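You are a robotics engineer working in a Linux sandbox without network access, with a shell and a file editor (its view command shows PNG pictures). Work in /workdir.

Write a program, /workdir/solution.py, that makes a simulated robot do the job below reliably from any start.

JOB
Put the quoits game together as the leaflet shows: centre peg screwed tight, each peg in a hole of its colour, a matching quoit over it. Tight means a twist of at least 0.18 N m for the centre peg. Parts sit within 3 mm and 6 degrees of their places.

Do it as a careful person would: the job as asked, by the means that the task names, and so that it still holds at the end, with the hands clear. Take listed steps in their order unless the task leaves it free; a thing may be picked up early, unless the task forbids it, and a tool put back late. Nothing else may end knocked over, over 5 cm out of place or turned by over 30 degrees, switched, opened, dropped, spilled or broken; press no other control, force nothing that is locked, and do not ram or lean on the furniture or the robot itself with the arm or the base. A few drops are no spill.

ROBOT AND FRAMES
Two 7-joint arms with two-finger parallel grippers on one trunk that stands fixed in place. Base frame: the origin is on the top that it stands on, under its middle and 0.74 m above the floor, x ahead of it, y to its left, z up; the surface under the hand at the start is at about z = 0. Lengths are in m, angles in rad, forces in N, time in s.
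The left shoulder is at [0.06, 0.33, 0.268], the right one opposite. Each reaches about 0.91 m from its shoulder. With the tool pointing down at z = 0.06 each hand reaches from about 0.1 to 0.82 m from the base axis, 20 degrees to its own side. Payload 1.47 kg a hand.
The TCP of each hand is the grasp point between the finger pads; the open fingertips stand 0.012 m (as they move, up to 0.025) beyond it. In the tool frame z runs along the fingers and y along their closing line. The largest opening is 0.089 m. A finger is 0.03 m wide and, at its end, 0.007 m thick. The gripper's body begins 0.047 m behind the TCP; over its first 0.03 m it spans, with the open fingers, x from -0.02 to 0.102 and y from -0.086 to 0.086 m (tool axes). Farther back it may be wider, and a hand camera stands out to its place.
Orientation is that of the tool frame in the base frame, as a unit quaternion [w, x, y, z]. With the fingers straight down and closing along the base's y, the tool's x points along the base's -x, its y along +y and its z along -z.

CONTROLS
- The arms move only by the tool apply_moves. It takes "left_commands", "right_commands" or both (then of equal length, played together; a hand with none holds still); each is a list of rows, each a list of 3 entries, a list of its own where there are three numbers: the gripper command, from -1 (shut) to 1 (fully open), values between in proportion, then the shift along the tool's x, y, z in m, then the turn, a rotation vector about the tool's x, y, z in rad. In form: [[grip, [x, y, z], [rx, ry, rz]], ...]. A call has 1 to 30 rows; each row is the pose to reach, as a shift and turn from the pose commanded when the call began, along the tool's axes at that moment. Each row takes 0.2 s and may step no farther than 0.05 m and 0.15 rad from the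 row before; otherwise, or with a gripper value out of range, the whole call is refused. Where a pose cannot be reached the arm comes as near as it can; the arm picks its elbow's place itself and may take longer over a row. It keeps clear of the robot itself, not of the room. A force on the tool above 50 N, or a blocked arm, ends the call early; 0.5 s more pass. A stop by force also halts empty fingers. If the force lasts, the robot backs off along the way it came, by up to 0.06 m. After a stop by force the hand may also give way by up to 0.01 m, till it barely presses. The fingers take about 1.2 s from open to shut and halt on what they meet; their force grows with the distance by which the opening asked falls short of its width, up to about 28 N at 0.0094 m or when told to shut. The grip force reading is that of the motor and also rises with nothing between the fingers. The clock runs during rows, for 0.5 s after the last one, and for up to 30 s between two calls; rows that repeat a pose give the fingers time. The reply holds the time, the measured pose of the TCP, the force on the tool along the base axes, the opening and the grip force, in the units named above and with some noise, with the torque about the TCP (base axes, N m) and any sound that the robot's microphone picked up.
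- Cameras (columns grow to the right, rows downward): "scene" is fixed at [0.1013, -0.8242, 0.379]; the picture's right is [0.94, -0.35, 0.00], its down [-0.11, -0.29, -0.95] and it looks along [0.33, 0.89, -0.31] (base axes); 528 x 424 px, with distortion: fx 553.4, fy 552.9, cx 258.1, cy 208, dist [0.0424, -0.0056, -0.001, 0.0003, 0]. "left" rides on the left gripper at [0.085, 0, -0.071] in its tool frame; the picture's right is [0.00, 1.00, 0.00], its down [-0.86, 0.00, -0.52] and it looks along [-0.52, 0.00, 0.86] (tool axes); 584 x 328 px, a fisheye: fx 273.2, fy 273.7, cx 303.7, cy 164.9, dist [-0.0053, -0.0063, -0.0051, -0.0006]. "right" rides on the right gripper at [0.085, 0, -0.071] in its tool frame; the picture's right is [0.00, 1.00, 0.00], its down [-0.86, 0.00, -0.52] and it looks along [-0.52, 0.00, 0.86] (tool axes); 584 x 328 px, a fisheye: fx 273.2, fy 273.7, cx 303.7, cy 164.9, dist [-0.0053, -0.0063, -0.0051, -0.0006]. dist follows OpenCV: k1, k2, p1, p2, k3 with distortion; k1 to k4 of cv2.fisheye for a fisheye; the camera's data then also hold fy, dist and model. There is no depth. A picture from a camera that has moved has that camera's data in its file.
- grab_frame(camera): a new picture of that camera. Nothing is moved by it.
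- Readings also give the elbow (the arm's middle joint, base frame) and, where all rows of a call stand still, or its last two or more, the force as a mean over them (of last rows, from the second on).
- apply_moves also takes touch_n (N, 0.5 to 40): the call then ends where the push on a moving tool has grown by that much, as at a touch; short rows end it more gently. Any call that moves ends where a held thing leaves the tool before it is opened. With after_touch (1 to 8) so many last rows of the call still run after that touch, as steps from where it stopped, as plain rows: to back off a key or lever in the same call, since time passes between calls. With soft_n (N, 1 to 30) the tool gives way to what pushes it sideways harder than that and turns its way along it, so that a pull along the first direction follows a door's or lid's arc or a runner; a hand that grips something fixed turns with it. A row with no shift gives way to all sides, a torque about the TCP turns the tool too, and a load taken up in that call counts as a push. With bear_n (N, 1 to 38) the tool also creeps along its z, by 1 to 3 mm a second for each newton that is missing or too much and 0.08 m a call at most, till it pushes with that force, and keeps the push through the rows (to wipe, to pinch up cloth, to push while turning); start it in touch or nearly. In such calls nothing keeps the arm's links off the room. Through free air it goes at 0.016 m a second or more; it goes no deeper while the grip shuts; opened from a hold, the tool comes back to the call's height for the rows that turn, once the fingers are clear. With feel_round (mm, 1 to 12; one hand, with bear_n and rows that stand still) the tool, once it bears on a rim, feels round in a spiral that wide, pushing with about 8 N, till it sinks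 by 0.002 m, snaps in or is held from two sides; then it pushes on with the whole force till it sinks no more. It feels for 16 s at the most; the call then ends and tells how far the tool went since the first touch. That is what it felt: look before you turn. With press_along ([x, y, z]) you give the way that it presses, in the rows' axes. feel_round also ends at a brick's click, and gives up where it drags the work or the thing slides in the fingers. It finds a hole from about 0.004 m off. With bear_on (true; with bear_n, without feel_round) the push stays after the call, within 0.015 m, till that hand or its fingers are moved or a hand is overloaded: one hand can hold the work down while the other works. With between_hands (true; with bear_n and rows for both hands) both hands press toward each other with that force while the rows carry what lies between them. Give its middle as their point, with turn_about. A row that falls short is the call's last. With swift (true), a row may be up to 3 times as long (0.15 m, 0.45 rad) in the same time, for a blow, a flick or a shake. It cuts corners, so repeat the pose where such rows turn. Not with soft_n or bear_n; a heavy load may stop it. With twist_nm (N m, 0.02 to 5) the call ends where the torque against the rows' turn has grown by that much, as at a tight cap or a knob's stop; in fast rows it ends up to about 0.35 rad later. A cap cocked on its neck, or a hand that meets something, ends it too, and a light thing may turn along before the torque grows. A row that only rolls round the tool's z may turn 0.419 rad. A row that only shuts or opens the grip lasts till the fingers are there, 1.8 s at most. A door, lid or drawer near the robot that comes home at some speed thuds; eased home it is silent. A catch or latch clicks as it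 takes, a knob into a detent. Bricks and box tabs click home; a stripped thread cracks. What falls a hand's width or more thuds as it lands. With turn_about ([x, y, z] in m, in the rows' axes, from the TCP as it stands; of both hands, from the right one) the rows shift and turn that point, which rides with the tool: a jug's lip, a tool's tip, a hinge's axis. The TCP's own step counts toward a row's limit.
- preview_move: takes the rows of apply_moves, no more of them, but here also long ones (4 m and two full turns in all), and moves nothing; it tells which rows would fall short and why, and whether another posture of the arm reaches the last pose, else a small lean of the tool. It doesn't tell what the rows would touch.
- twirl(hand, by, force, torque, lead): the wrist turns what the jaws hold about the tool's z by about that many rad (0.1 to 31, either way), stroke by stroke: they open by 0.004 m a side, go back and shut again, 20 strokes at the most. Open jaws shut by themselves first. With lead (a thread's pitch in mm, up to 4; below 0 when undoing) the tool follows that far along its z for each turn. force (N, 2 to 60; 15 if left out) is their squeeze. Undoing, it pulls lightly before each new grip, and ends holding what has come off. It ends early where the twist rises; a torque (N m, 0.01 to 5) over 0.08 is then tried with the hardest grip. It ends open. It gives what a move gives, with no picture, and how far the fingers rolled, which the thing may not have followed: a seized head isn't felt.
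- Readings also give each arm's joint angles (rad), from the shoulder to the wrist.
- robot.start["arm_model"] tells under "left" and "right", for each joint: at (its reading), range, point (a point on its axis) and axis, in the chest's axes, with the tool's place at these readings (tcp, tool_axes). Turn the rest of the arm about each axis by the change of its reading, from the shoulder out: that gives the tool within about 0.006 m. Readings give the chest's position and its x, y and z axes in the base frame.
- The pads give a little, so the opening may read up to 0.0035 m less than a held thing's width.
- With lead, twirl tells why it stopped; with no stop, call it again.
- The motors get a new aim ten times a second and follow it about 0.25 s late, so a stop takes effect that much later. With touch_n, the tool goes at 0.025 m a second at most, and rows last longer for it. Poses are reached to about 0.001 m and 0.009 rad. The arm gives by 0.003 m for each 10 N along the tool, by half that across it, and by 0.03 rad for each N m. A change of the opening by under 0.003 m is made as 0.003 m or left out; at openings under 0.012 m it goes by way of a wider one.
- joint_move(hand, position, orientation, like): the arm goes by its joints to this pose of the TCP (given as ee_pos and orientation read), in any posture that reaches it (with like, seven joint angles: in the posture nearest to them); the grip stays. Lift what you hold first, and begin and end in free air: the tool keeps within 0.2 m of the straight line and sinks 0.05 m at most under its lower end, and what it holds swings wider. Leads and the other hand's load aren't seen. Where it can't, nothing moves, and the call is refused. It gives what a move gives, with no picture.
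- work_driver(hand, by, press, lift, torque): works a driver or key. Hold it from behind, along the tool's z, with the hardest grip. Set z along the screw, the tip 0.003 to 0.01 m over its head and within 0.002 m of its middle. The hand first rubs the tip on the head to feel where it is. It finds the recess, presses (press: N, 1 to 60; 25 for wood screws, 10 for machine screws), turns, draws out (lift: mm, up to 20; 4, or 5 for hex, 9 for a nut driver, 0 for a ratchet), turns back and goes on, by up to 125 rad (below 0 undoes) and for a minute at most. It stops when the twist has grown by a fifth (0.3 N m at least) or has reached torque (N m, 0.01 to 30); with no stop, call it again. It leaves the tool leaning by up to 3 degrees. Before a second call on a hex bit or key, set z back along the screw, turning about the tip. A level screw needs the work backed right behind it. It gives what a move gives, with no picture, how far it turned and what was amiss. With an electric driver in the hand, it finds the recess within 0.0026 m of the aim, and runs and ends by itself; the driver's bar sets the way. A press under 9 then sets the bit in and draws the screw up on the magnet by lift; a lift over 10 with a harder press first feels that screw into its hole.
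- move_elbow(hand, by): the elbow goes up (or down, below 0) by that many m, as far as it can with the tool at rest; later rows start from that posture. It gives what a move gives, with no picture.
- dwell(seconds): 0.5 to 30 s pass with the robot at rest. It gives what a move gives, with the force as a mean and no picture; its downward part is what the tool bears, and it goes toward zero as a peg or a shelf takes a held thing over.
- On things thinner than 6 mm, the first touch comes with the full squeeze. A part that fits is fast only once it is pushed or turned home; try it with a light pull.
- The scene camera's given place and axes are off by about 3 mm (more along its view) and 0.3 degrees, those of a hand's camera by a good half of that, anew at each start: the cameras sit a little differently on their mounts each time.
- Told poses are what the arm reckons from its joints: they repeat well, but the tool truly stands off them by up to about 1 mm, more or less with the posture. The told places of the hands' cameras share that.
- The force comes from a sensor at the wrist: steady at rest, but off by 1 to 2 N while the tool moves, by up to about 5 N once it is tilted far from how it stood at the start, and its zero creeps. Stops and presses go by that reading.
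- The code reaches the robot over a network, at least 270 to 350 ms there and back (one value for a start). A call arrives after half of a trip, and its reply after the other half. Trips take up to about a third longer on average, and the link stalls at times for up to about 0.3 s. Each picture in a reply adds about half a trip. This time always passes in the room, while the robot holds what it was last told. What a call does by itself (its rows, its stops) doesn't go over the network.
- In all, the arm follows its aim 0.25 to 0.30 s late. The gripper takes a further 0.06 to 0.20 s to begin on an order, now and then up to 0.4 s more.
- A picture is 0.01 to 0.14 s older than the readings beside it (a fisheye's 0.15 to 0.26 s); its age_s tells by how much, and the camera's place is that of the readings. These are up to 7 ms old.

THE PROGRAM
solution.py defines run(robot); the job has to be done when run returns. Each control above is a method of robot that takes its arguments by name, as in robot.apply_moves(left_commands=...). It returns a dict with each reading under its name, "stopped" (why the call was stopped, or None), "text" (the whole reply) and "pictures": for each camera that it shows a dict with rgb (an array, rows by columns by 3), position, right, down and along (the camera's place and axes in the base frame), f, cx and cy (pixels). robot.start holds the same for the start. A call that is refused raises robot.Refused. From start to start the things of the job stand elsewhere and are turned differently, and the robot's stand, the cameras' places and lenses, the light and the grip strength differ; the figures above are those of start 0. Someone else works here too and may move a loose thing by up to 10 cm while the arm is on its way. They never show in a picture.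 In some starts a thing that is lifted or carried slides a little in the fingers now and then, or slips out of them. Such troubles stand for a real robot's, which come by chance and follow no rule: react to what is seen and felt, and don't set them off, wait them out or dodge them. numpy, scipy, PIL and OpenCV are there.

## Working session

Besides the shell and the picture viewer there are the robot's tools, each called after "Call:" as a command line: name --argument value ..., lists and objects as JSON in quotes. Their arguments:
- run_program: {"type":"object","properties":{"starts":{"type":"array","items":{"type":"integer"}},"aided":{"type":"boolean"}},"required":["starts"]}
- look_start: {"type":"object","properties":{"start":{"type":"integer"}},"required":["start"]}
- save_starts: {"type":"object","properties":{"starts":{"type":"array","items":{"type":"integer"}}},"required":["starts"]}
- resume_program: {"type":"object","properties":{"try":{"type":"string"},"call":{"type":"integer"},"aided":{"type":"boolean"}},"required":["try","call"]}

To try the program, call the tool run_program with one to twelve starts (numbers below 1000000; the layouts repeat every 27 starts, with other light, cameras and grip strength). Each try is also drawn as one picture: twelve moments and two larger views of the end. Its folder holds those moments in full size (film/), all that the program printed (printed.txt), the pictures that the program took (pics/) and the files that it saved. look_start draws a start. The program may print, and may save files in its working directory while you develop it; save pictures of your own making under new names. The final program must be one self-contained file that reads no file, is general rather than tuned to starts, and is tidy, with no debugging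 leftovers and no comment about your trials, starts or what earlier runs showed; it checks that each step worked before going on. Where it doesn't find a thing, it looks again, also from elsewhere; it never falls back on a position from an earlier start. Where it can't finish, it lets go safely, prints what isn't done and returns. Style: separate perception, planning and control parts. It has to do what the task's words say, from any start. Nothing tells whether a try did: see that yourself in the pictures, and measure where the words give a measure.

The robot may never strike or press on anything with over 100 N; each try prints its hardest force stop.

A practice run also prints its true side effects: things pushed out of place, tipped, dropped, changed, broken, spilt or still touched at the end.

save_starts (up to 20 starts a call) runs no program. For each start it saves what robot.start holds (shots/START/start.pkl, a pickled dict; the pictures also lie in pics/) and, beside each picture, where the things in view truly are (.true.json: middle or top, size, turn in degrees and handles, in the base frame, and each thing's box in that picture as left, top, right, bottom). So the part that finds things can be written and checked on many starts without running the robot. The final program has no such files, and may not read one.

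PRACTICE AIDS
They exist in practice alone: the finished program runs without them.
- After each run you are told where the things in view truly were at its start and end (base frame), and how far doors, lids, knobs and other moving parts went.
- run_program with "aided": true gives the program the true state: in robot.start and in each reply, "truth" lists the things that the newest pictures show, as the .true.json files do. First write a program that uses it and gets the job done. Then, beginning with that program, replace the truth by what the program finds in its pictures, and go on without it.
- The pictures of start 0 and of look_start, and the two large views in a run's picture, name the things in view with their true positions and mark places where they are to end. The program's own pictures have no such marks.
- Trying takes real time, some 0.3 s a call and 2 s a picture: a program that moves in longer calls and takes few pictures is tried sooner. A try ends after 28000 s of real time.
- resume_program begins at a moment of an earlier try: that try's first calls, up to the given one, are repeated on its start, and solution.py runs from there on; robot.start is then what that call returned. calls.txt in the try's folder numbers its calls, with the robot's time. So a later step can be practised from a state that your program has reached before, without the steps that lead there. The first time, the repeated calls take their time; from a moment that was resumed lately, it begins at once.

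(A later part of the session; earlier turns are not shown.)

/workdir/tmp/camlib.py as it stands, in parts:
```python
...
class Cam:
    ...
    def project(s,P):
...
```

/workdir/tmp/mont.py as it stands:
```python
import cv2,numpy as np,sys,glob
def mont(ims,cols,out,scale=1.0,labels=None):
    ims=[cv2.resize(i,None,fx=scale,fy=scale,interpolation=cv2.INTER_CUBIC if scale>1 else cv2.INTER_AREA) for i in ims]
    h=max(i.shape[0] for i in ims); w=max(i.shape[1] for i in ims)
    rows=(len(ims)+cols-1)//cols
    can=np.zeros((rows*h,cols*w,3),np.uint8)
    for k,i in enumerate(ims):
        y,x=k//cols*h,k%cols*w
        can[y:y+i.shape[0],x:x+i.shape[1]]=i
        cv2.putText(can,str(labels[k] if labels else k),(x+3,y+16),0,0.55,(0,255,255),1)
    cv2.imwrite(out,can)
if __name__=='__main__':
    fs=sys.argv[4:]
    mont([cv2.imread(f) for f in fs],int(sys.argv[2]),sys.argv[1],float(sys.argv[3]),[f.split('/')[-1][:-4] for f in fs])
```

```bash
cd /workdir; cat solution.py | tail -60; cat tmp/exphead.py; python3 -c "
import json
print(json.dumps(json.load(open('shots/0/pics/000_scene.true.json')))[:3500])"; ls shots/0/pics
```

```text
import pickle
def run(robot):
    st=dict(robot.start); log=[(c,{k:v for k,v in st.items() if k!='pictures'},p) for c,p in st['pictures'].items()]
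    sg={'left':1 if st['left_joint angles'][6]>0 else -1,'right':-1 if st['right_joint angles'][6]>0 else 1}
    for k in range(3):
        st.update(robot.apply_moves(**{h+'_commands':[[1,[0,0,0],[0,0,sg[h]*0.39*min(i+1,4)]] for i in range(5)] for h in sg}))
        for c in ('left','right'):
            log.append((c,{k:v for k,v in st.items() if k!='pictures'},robot.grab_frame(camera=c)['pictures'][c]))
    pickle.dump(log,open('log.pkl','wb'))
import pickle
def run(robot):
    st=dict(robot.start); log=[]
    arms={h:Arm(pickle.load(open('/workdir/shots/0/start.pkl','rb')),h) for h in ('left','right')}
    G={'left':1,'right':1}
    def rep(tag,h,r):
        st.update(r)
        extra={k:v for k,v in r.items() if not any(k.startswith(x) for x in ('left_','right_','chest','left joints','right joints','truth','pictures','text','stopped','time_s'))}
        print(tag,h[0],r[h+'_ee_pos'],'F',r.get(h+'_mean force',r[h+'_wrist_force']),'M',r[h+'_moment'],'gap',r[h+'_finger_gap'],r[h+'_grip_force'],(r['stopped'] or '')[:90],extra or '')
    def pose(h): return np.array(st[h+'_ee_pos']),mat(st[h+'_orientation'])
    def jm(h,p,R):
        sg=1 if h=='right' else -1
        b=np.arctan2(p[1]+0.33*sg,p[0]-0.06)
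        q,e=arms[h].ik(np.array(p),R,[sg*b,0.2,0,1.8,0,1.0,0])
        assert e[0]<1e-3,(p,e)
        st.update(robot.joint_move(hand=h,position=list(map(float,p)),orientation=quat(R),like=list(map(float,q[0]))))
    def mv(h,p,R=None,step=0.03,tag=None,hold=0,**kw):
        p0,R0=pose(h); R=R0 if R is None else R
        d=R0.T@(np.array(p)-p0); w=Rot.from_matrix(R0.T@R).as_rotvec()
        n=int(max(1,np.ceil(np.linalg.norm(d)/step),np.ceil(np.linalg.norm(w)/0.13)))
        rows=[[G[h],list(map(float,d*min(1,(i+1)/n))),list(map(float,w*min(1,(i+1)/n)))] for i in range(n+hold)]
        r=robot.apply_moves(**{h+'_commands':rows},**kw); st.update(r)
        if tag or r['stopped']: rep(tag,h,r)
    def up(h,dz,**kw): mv(h,pose(h)[0]+[0,0,dz],**kw)
    def grip(h,gap,tag=None):
        G[h]=float(np.clip(gap/0.0887*2-1,-1,1)); r=robot.apply_moves(**{h+'_commands':[[G[h],[0,0,0],[0,0,0]]]*2}); st.update(r)
        if tag: rep(tag,h,r)
    def still(h,tag,n=3,**kw): rep(tag,h,robot.apply_moves(**{h+'_commands':[[G[h],[0,0,0],[0,0,0]]]*n},**kw))
    def pic(c,tag=''):
        r=robot.grab_frame(camera=c); st['truth']=r['truth']; log.append((c,{k:v for k,v in st.items() if k!='pictures'},r['pictures'][c],tag))
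    def truth(c,name):
        pic(c,name); T=[t for t in st['truth'] if t['name']==name]; print('  truth',[(t['centre'],t['yaw'],t['tilt']) for t in T]); return T
    def exact(h,p,R):
        for i in range(2):
            mv(h,p,R,hold=1)
            print('   err',np.round((pose(h)[0]-p)*1000,1),np.round(Rot.from_matrix(pose(h)[1]@R.T).as_rotvec(),4))
    S=np.array([0.335,-0.145,0]); r='right'; l='left'; Z=np.array([0,0,1.])
{"time_s": 0.0, "things": [{"name": "lower bar", "centre": [0.346, 0.04, 0.016], "size": [0.27, 0.045, 0.032], "yaw": -93.0, "tilt": 0, "foot_top_z": [0.0, 0.032], "box": [186, 220, 247, 290]}, {"name": "upper bar", "centre": [0.403, 0.347, 0.01], "size": [0.27, 0.045, 0.02], "yaw": 69.0, "tilt": 0, "foot_top_z": [0.0, 0.02], "box": [182, 180, 214, 223]}, {"name": "blue peg", "centre": [0.232, 0.422, 0.055], "size": [0.018, 0.018, 0.096], "yaw": -77.0, "tilt": 0, "foot_top_z": [0.007, 0.103], "box": [110, 158, 121, 194]}, {"name": "blue quoit", "centre": [0.226, -0.275, 0.007], "size": [0.086, 0.086, 0.014], "yaw": -162.0, "tilt": 0, "foot_top_z": [0.0, 0.014], "box": [151, 341, 225, 389]}, {"name": "red peg", "centre": [0.243, 0.373, 0.055], "size": [0.018, 0.018, 0.096], "yaw": -77.0, "tilt": 0, "foot_top_z": [0.007, 0.103], "box": [119, 162, 130, 200]}, {"name": "red quoit", "centre": [0.17, -0.075, 0.007], "size": [0.086, 0.086, 0.014], "yaw": -144.0, "tilt": 0, "foot_top_z": [0.0, 0.014], "box": [87, 281, 148, 314]}, {"name": "red peg", "centre": [0.254, 0.325, 0.055], "size": [0.018, 0.018, 0.096], "yaw": -77.0, "tilt": 0, "foot_top_z": [0.007, 0.103], "box": [127, 167, 138, 206]}, {"name": "red quoit", "centre": [0.455, -0.017, 0.007], "size": [0.086, 0.086, 0.014], "yaw": -57.0, "tilt": 0, "foot_top_z": [0.0, 0.014], "box": [258, 244, 307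, 269]}, {"name": "blue peg", "centre": [0.265, 0.276, 0.055], "size": [0.018, 0.018, 0.096], "yaw": -77.0, "tilt": 0, "foot_top_z": [0.007, 0.103], "box": [136, 172, 147, 211]}, {"name": "blue quoit", "centre": [0.428, -0.267, 0.007], "size": [0.086, 0.086, 0.014], "yaw": -28.0, "tilt": 0, "foot_top_z": [0.0, 0.014], "box": [306, 309, 373, 350]}, {"name": "centre peg", "centre": [0.265, 0.09, 0.014], "size": [0.03, 0.03, 0.117], "yaw": 81.0, "tilt": 92, "foot_top_z": [-0.003, 0.03], "box": [153, 229, 171, 265]}, {"name": "leaflet", "centre": [0.643, 0.04, 0.133], "size": [0.42, 0.193, 0.265], "yaw": -89.0, "tilt": 0, "foot_top_z": [0.0, 0.265], "box": [272, 84, 481, 289]}, {"name": "peg holder", "centre": [0.248, 0.349, 0.011], "size": [0.2, 0.05, 0.022], "yaw": -77.0, "tilt": 0, "foot_top_z": [0.0, 0.022], "box": [103, 191, 159, 225]}]}
000_left.json
000_left.png
000_left.true.json
000_right.json
000_right.png
000_right.true.json
000_scene.json
000_scene.png
000_scene.true.json
```

View /workdir/start0/pics/000_scene.png

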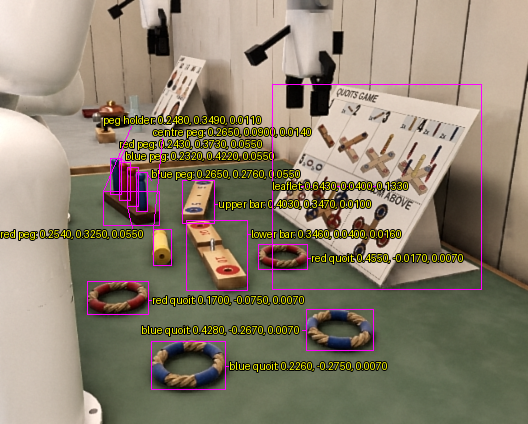

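```bash
cd /workdir; cat > tmp/layouts.py <<'E'
import json,glob,numpy as np,cv2,pickle,sys
sys.path.insert(0,'tmp')
from mont import mont
def truth(k):
    T={}
    out=[]
    for f in glob.glob(f'shots/{k}/pics/*.true.json'):
        for t in json.load(open(f))['things']:
            key=(t['name'],tuple(t['centre']))
            if key not in T: T[key]=1; out.append(t)
    return out
if __name__=='__main__':
  ims=[]
  for k in range(27):
    S=160; im=np.full((330,330,3),255,np.uint8)
    P=lambda x,y:(int(165-y*S),int(215-x*S))
    for y in (.33,-.33):
        cv2.circle(im,P(.06,y),int(.065*S),(0,0,0),1)
        cv2.circle(im,P(.06,y),int(.215*S),(200,200,200),1)
        cv2.circle(im,P(.06,y),int(.725*S),(200,200,200),1)
    cv2.circle(im,P(0,0),int(.05*S),(0,0,0),-1)
    for t in truth(k):
        n=t['name']; x,y,_=t['centre']; a=np.radians(t['yaw']); l,w,_=t['size']
        col=(255,0,0) if 'blue' in n or 'upper' in n else (0,0,255) if 'red' in n or 'lower' in n else (0,180,220) if 'centre' in n else (80,80,80)
        if 'quoit' in n: cv2.circle(im,P(x,y),int(.04*S),col,2)
        elif n.endswith(' peg'): cv2.circle(im,P(x,y),3,col,-1)
        else:
            c,s=np.cos(a),np.sin(a)
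            pts=np.array([P(x+c*i*l/2-s*j*w/2,y+s*i*l/2+c*j*w/2) for i,j in((1,1),(1,-1),(-1,-1),(-1,1))])
            cv2.polylines(im,[pts],True,col,1)
    cv2.rectangle(im,(0,0),(329,329),(0,0,0),1)
    ims.append(im)
  mont(ims,6,'tmp/a.png')
E
python3 tmp/layouts.py
```

```text
(no output)
```

View /workdir/tmp/a.png

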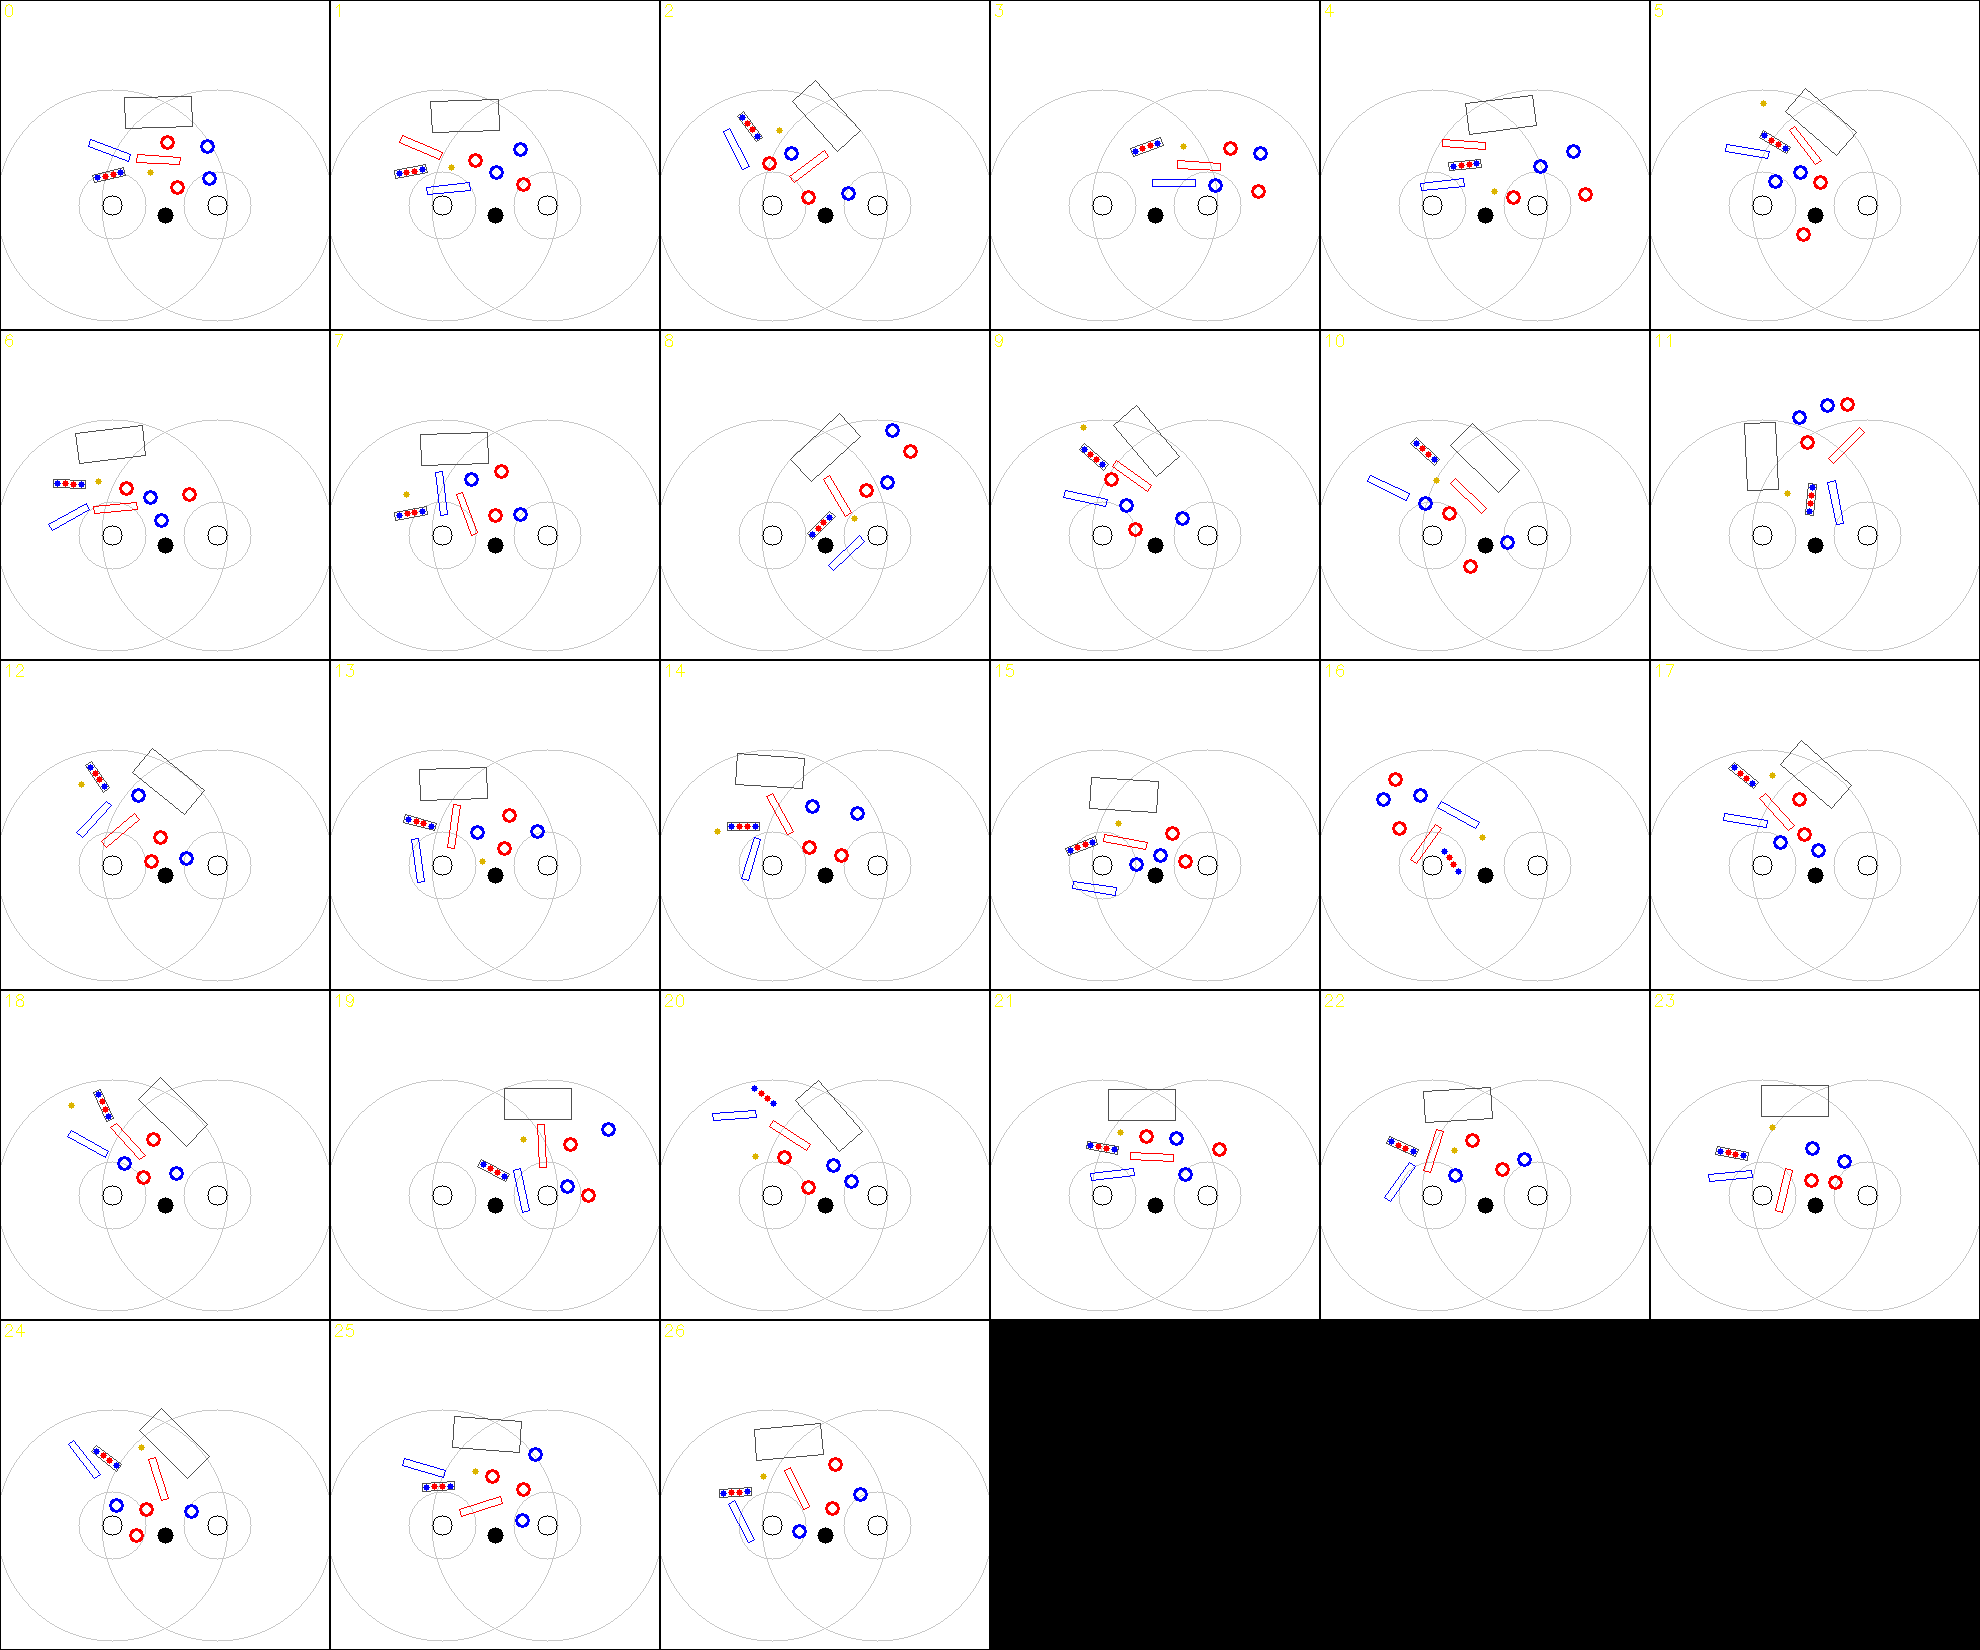

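```bash
cd /workdir; cat > tmp/p1.py <<'E'
import pickle,sys,numpy as np,cv2
sys.path.insert(0,'tmp')
from mont import mont
ims=[]
for s in (11,16):
    L=pickle.load(open(f'runs/010_start{s}/log.pkl','rb'))
    ims+=[cv2.resize(p['rgb'][...,::-1],(584,328)) for c,st,p in L]
mont(ims,3,'tmp/a.jpg',0.9)
E
python3 tmp/p1.py
```

```text
(no output)
```

View /workdir/tmp/a.jpg

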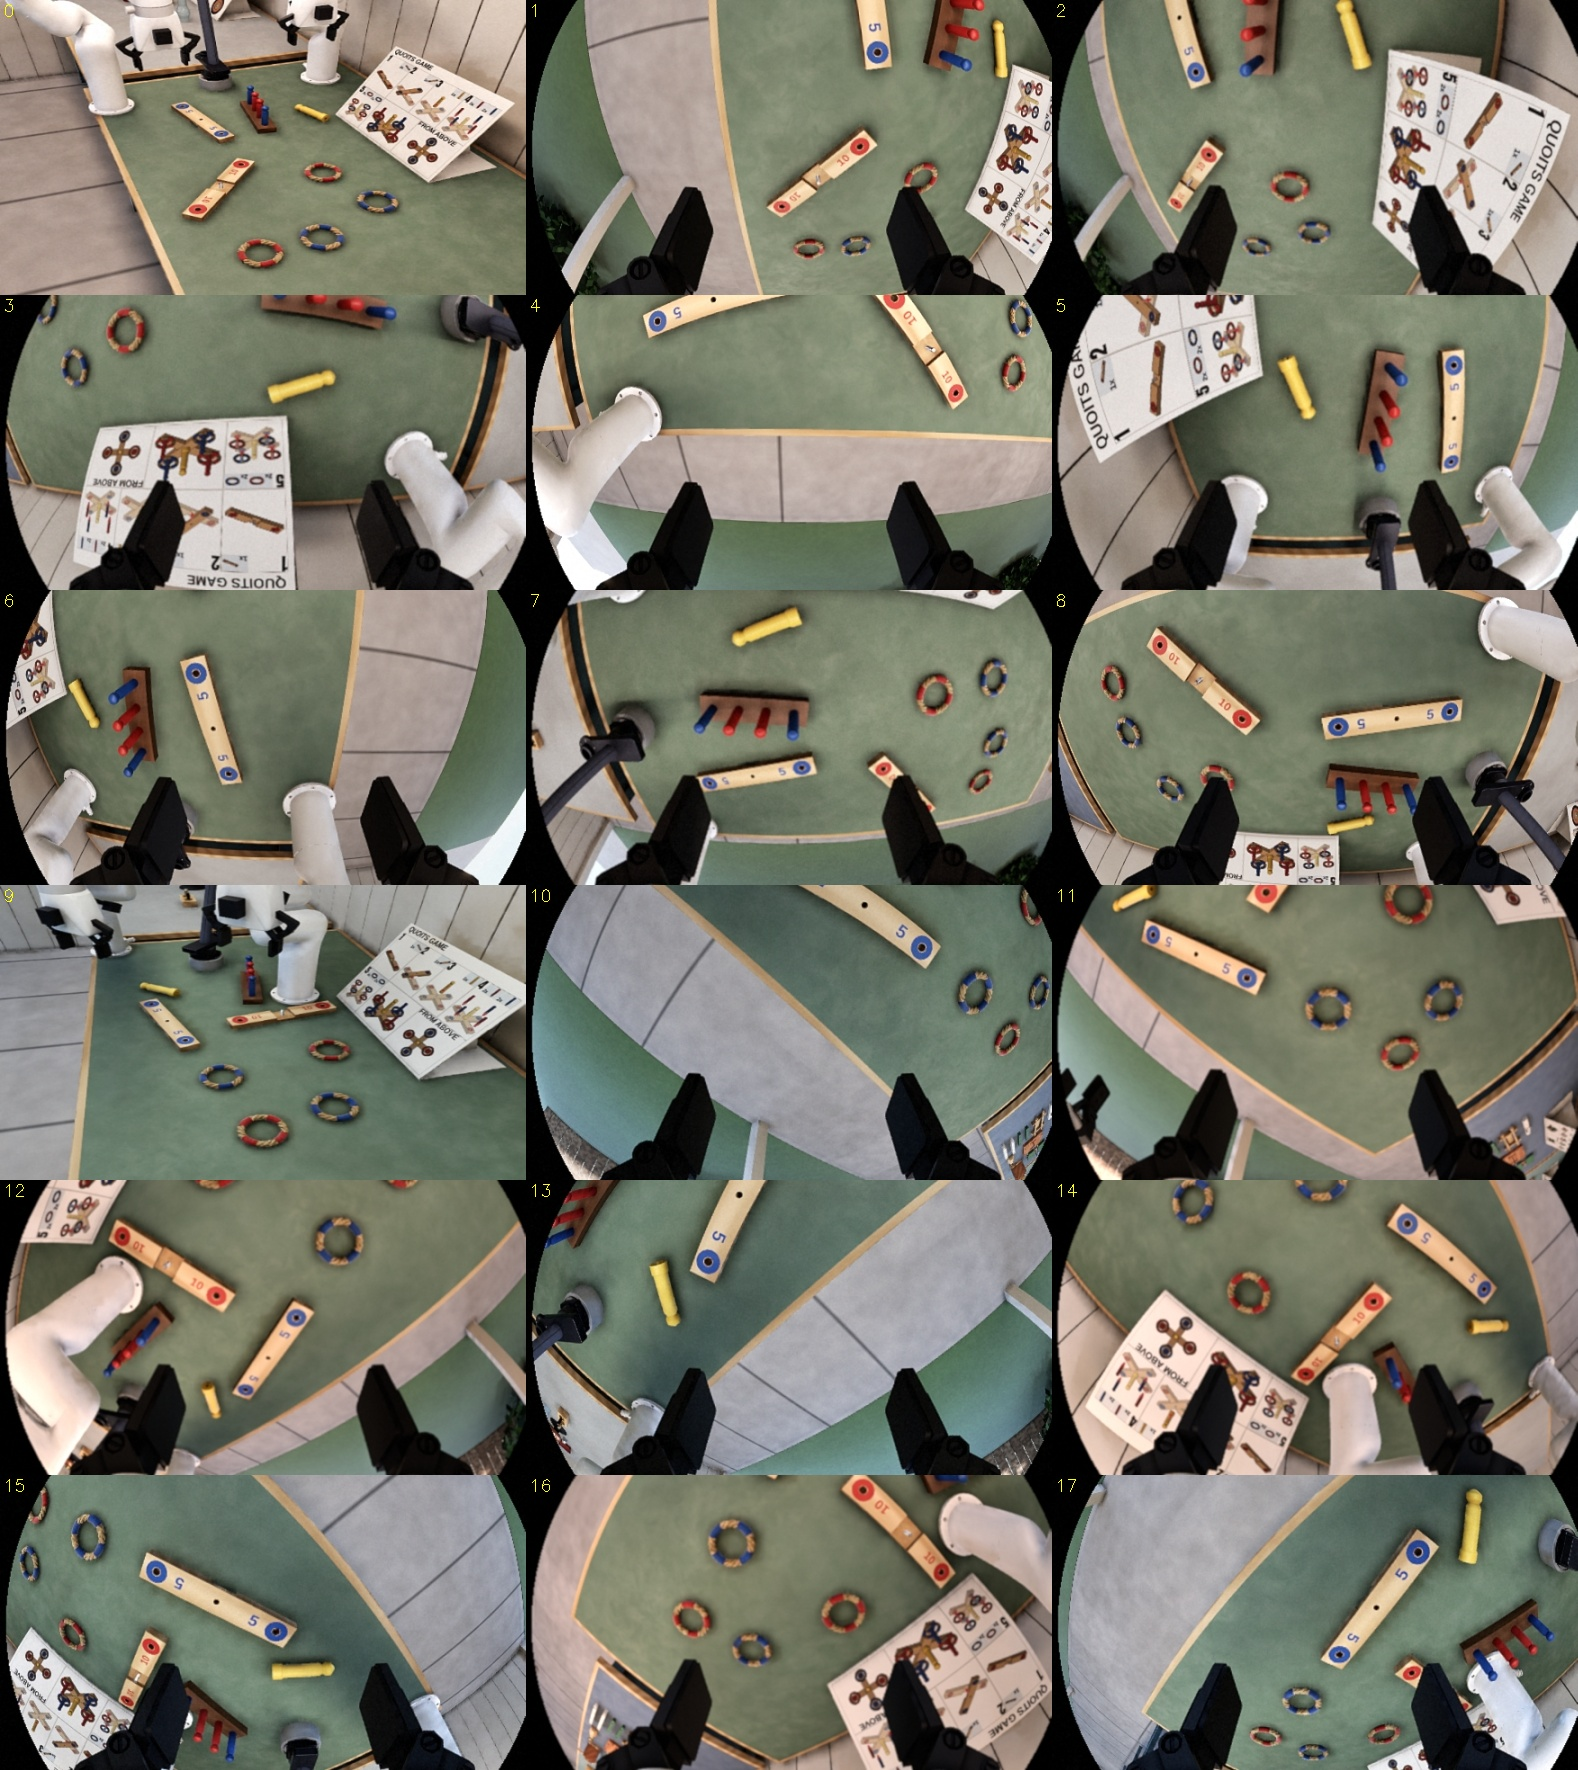

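```bash
cd /workdir; cat > tmp/c1.py <<'E'
import pickle,sys,numpy as np,cv2
sys.path.insert(0,'tmp')
from camlib import Cam
from layouts import truth
def chroma(rgb):
    l=np.log(rgb.astype(np.float32)+8)
    return l[...,0]-l[...,1], l[...,2]-l[...,1], l.mean(-1)
def mat_ref(rgb):
    u,v,L=chroma(cv2.resize(rgb,None,fx=.25,fy=.25,interpolation=cv2.INTER_AREA))
    m=(u+v<-0.15)&(u<0.08)&(v<0.1)&(L>3.6)&(v>-0.6)
    return np.median(u[m]),np.median(v[m]),np.median(L[m])
if __name__=='__main__':
  S={k:[] for k in 'rdisc bdisc wood rpeg bpeg yellow holder rq bq mat'.split()}
  refs=[]
  pics=[]
  for k in range(27):
    st=pickle.load(open(f'shots/{k}/start.pkl','rb'))
    pics+=[(k,p) for p in st['pictures'].values()]
  for k in (3,5,7,8,11,15,16,20,21,23):
    pics+=[(k,p) for c,s,p in pickle.load(open(f'runs/010_start{k}/log.pkl','rb'))[3:]]
  rng=np.random.default_rng(0)
  for k,p in pics:
    cam=Cam(p); u,v,L=chroma(cv2.GaussianBlur(p['rgb'],(0,0),0.6)); r=mat_ref(p['rgb']); refs.append(r)
    def add(n,P):
        P=np.array(P); 
        if np.linalg.norm(P[0]-cam.p)>(0.55 if cam.fish else 0.9): return
        uv=np.round(cam.project(P)).astype(int); ok=(uv[:,0]>=0)&(uv[:,0]<u.shape[1])&(uv[:,1]>=0)&(uv[:,1]<(200 if cam.fish else u.shape[0]))&((P-cam.p)@cam.R[:,2]>0.05)
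        uv=uv[ok]; S[n]+=list(np.c_[u[uv[:,1],uv[:,0]]-r[0],v[uv[:,1],uv[:,0]]-r[1],L[uv[:,1],uv[:,0]]-r[2]])
    for t in truth(k):
        n=t['name'];c=np.array(t['centre']);a=np.radians(t['yaw']);d=np.array([np.cos(a),np.sin(a),0]);e=np.array([-d[1],d[0],0])
        A=np.arange(12)*np.pi/6; circ=np.c_[np.cos(A),np.sin(A),0*A]
        if 'bar' in n:
            c[2]=.02
            for s in(1,-1): add('rdisc' if 'lower' in n else 'bdisc',c+s*.1084*d+circ*.0135)
            add('wood',[c+s*d+w*e for s in(-.04,.04) for w in(-.012,0,.012)])
        elif 'quoit' in n: add(n[0]+'q',c+circ*.036+[0,0,.002])
        elif n=='centre peg': add('yellow',[c]*3)
        elif n.endswith(' peg'): add(n[0]+'peg',[c+[0,0,z] for z in(-.015,0,.015,.035)])
        elif 'holder' in n: add('holder',[c+[0,0,.011]+s*d+w*e for s in(-.05,0,.05) for w in(-.015,.015)])
    P=np.c_[cam.p[:2]+rng.normal(0,.2,(30,2)),np.zeros(30)]; add('mat',P)
  print(np.percentile(refs,[0,10,50,90,100],axis=0).round(2))
  ims=[]
  col=dict(rdisc=(0,0,255),bdisc=(255,0,0),wood=(0,130,200),rpeg=(120,0,200),bpeg=(255,150,0),yellow=(0,220,220),holder=(0,0,0),rq=(180,120,255),bq=(200,200,100),mat=(0,160,0))
  a=np.full((800,700,3),255,np.uint8);b=a.copy()
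  for x in np.arange(-2,2.1,.5):
    for im in(a,b):
      cv2.line(im,(int(250+x*200),0),(int(250+x*200),800),(220,220,220));cv2.line(im,(0,int(400-x*200)),(700,int(400-x*200)),(220,220,220))
  for n in ['rq','bq','mat','wood','holder','rdisc','bdisc','rpeg','bpeg','yellow']:
    X=np.array(S[n]); print(n,len(X),np.percentile(X,[10,50,90],axis=0).T.round(2).tolist())
    for x in X[::max(1,len(X)//900)]:
        cv2.circle(a,(int(250+x[0]*200),int(400-x[1]*200)),1,col[n],-1); cv2.circle(b,(int(250+x[0]*200),int(400-x[2]*200)),1,col[n],-1)
  cv2.imwrite('tmp/a.png',np.hstack([a,b]))
E
python3 tmp/c1.py
```

```text
[[-0.19 -0.24  4.16]
 [-0.14 -0.21  4.49]
 [-0.08 -0.18  4.73]
 [-0.05 -0.13  4.86]
 [-0.03 -0.08  4.92]]
rq 735 [[0.31, 0.43, 1.38], [-0.22, -0.11, 0.12], [-0.7, -0.16, 0.18]]
bq 761 [[-0.28, 0.24, 0.36], [-0.21, 0.1, 0.77], [-0.7, -0.18, 0.2]]
mat 1537 [[-0.02, 0.01, 0.24], [-0.06, 0.0, 0.16], [-0.34, 0.03, 0.52]]
wood 577 [[0.18, 0.24, 0.3], [-0.13, -0.06, -0.0], [0.45, 0.57, 0.69]]
holder 252 [[0.42, 0.53, 1.09], [-0.21, -0.09, 0.11], [-0.88, -0.45, -0.15]]
rdisc 1096 [[0.79, 1.04, 1.27], [-0.04, 0.07, 0.12], [-0.27, -0.07, 0.08]]
bdisc 1025 [[-0.28, -0.13, 0.09], [0.4, 0.65, 0.79], [-0.29, -0.07, 0.18]]
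rpeg 409 [[1.1, 1.64, 1.87], [0.0, 0.1, 0.17], [-1.5, -0.91, -0.07]]
bpeg 389 [[-0.62, -0.46, -0.16], [0.67, 0.88, 1.0], [-1.38, -0.83, -0.06]]
yellow 132 [[0.19, 0.23, 0.29], [-0.67, -0.49, -0.38], [0.27, 0.43, 0.56]]
```

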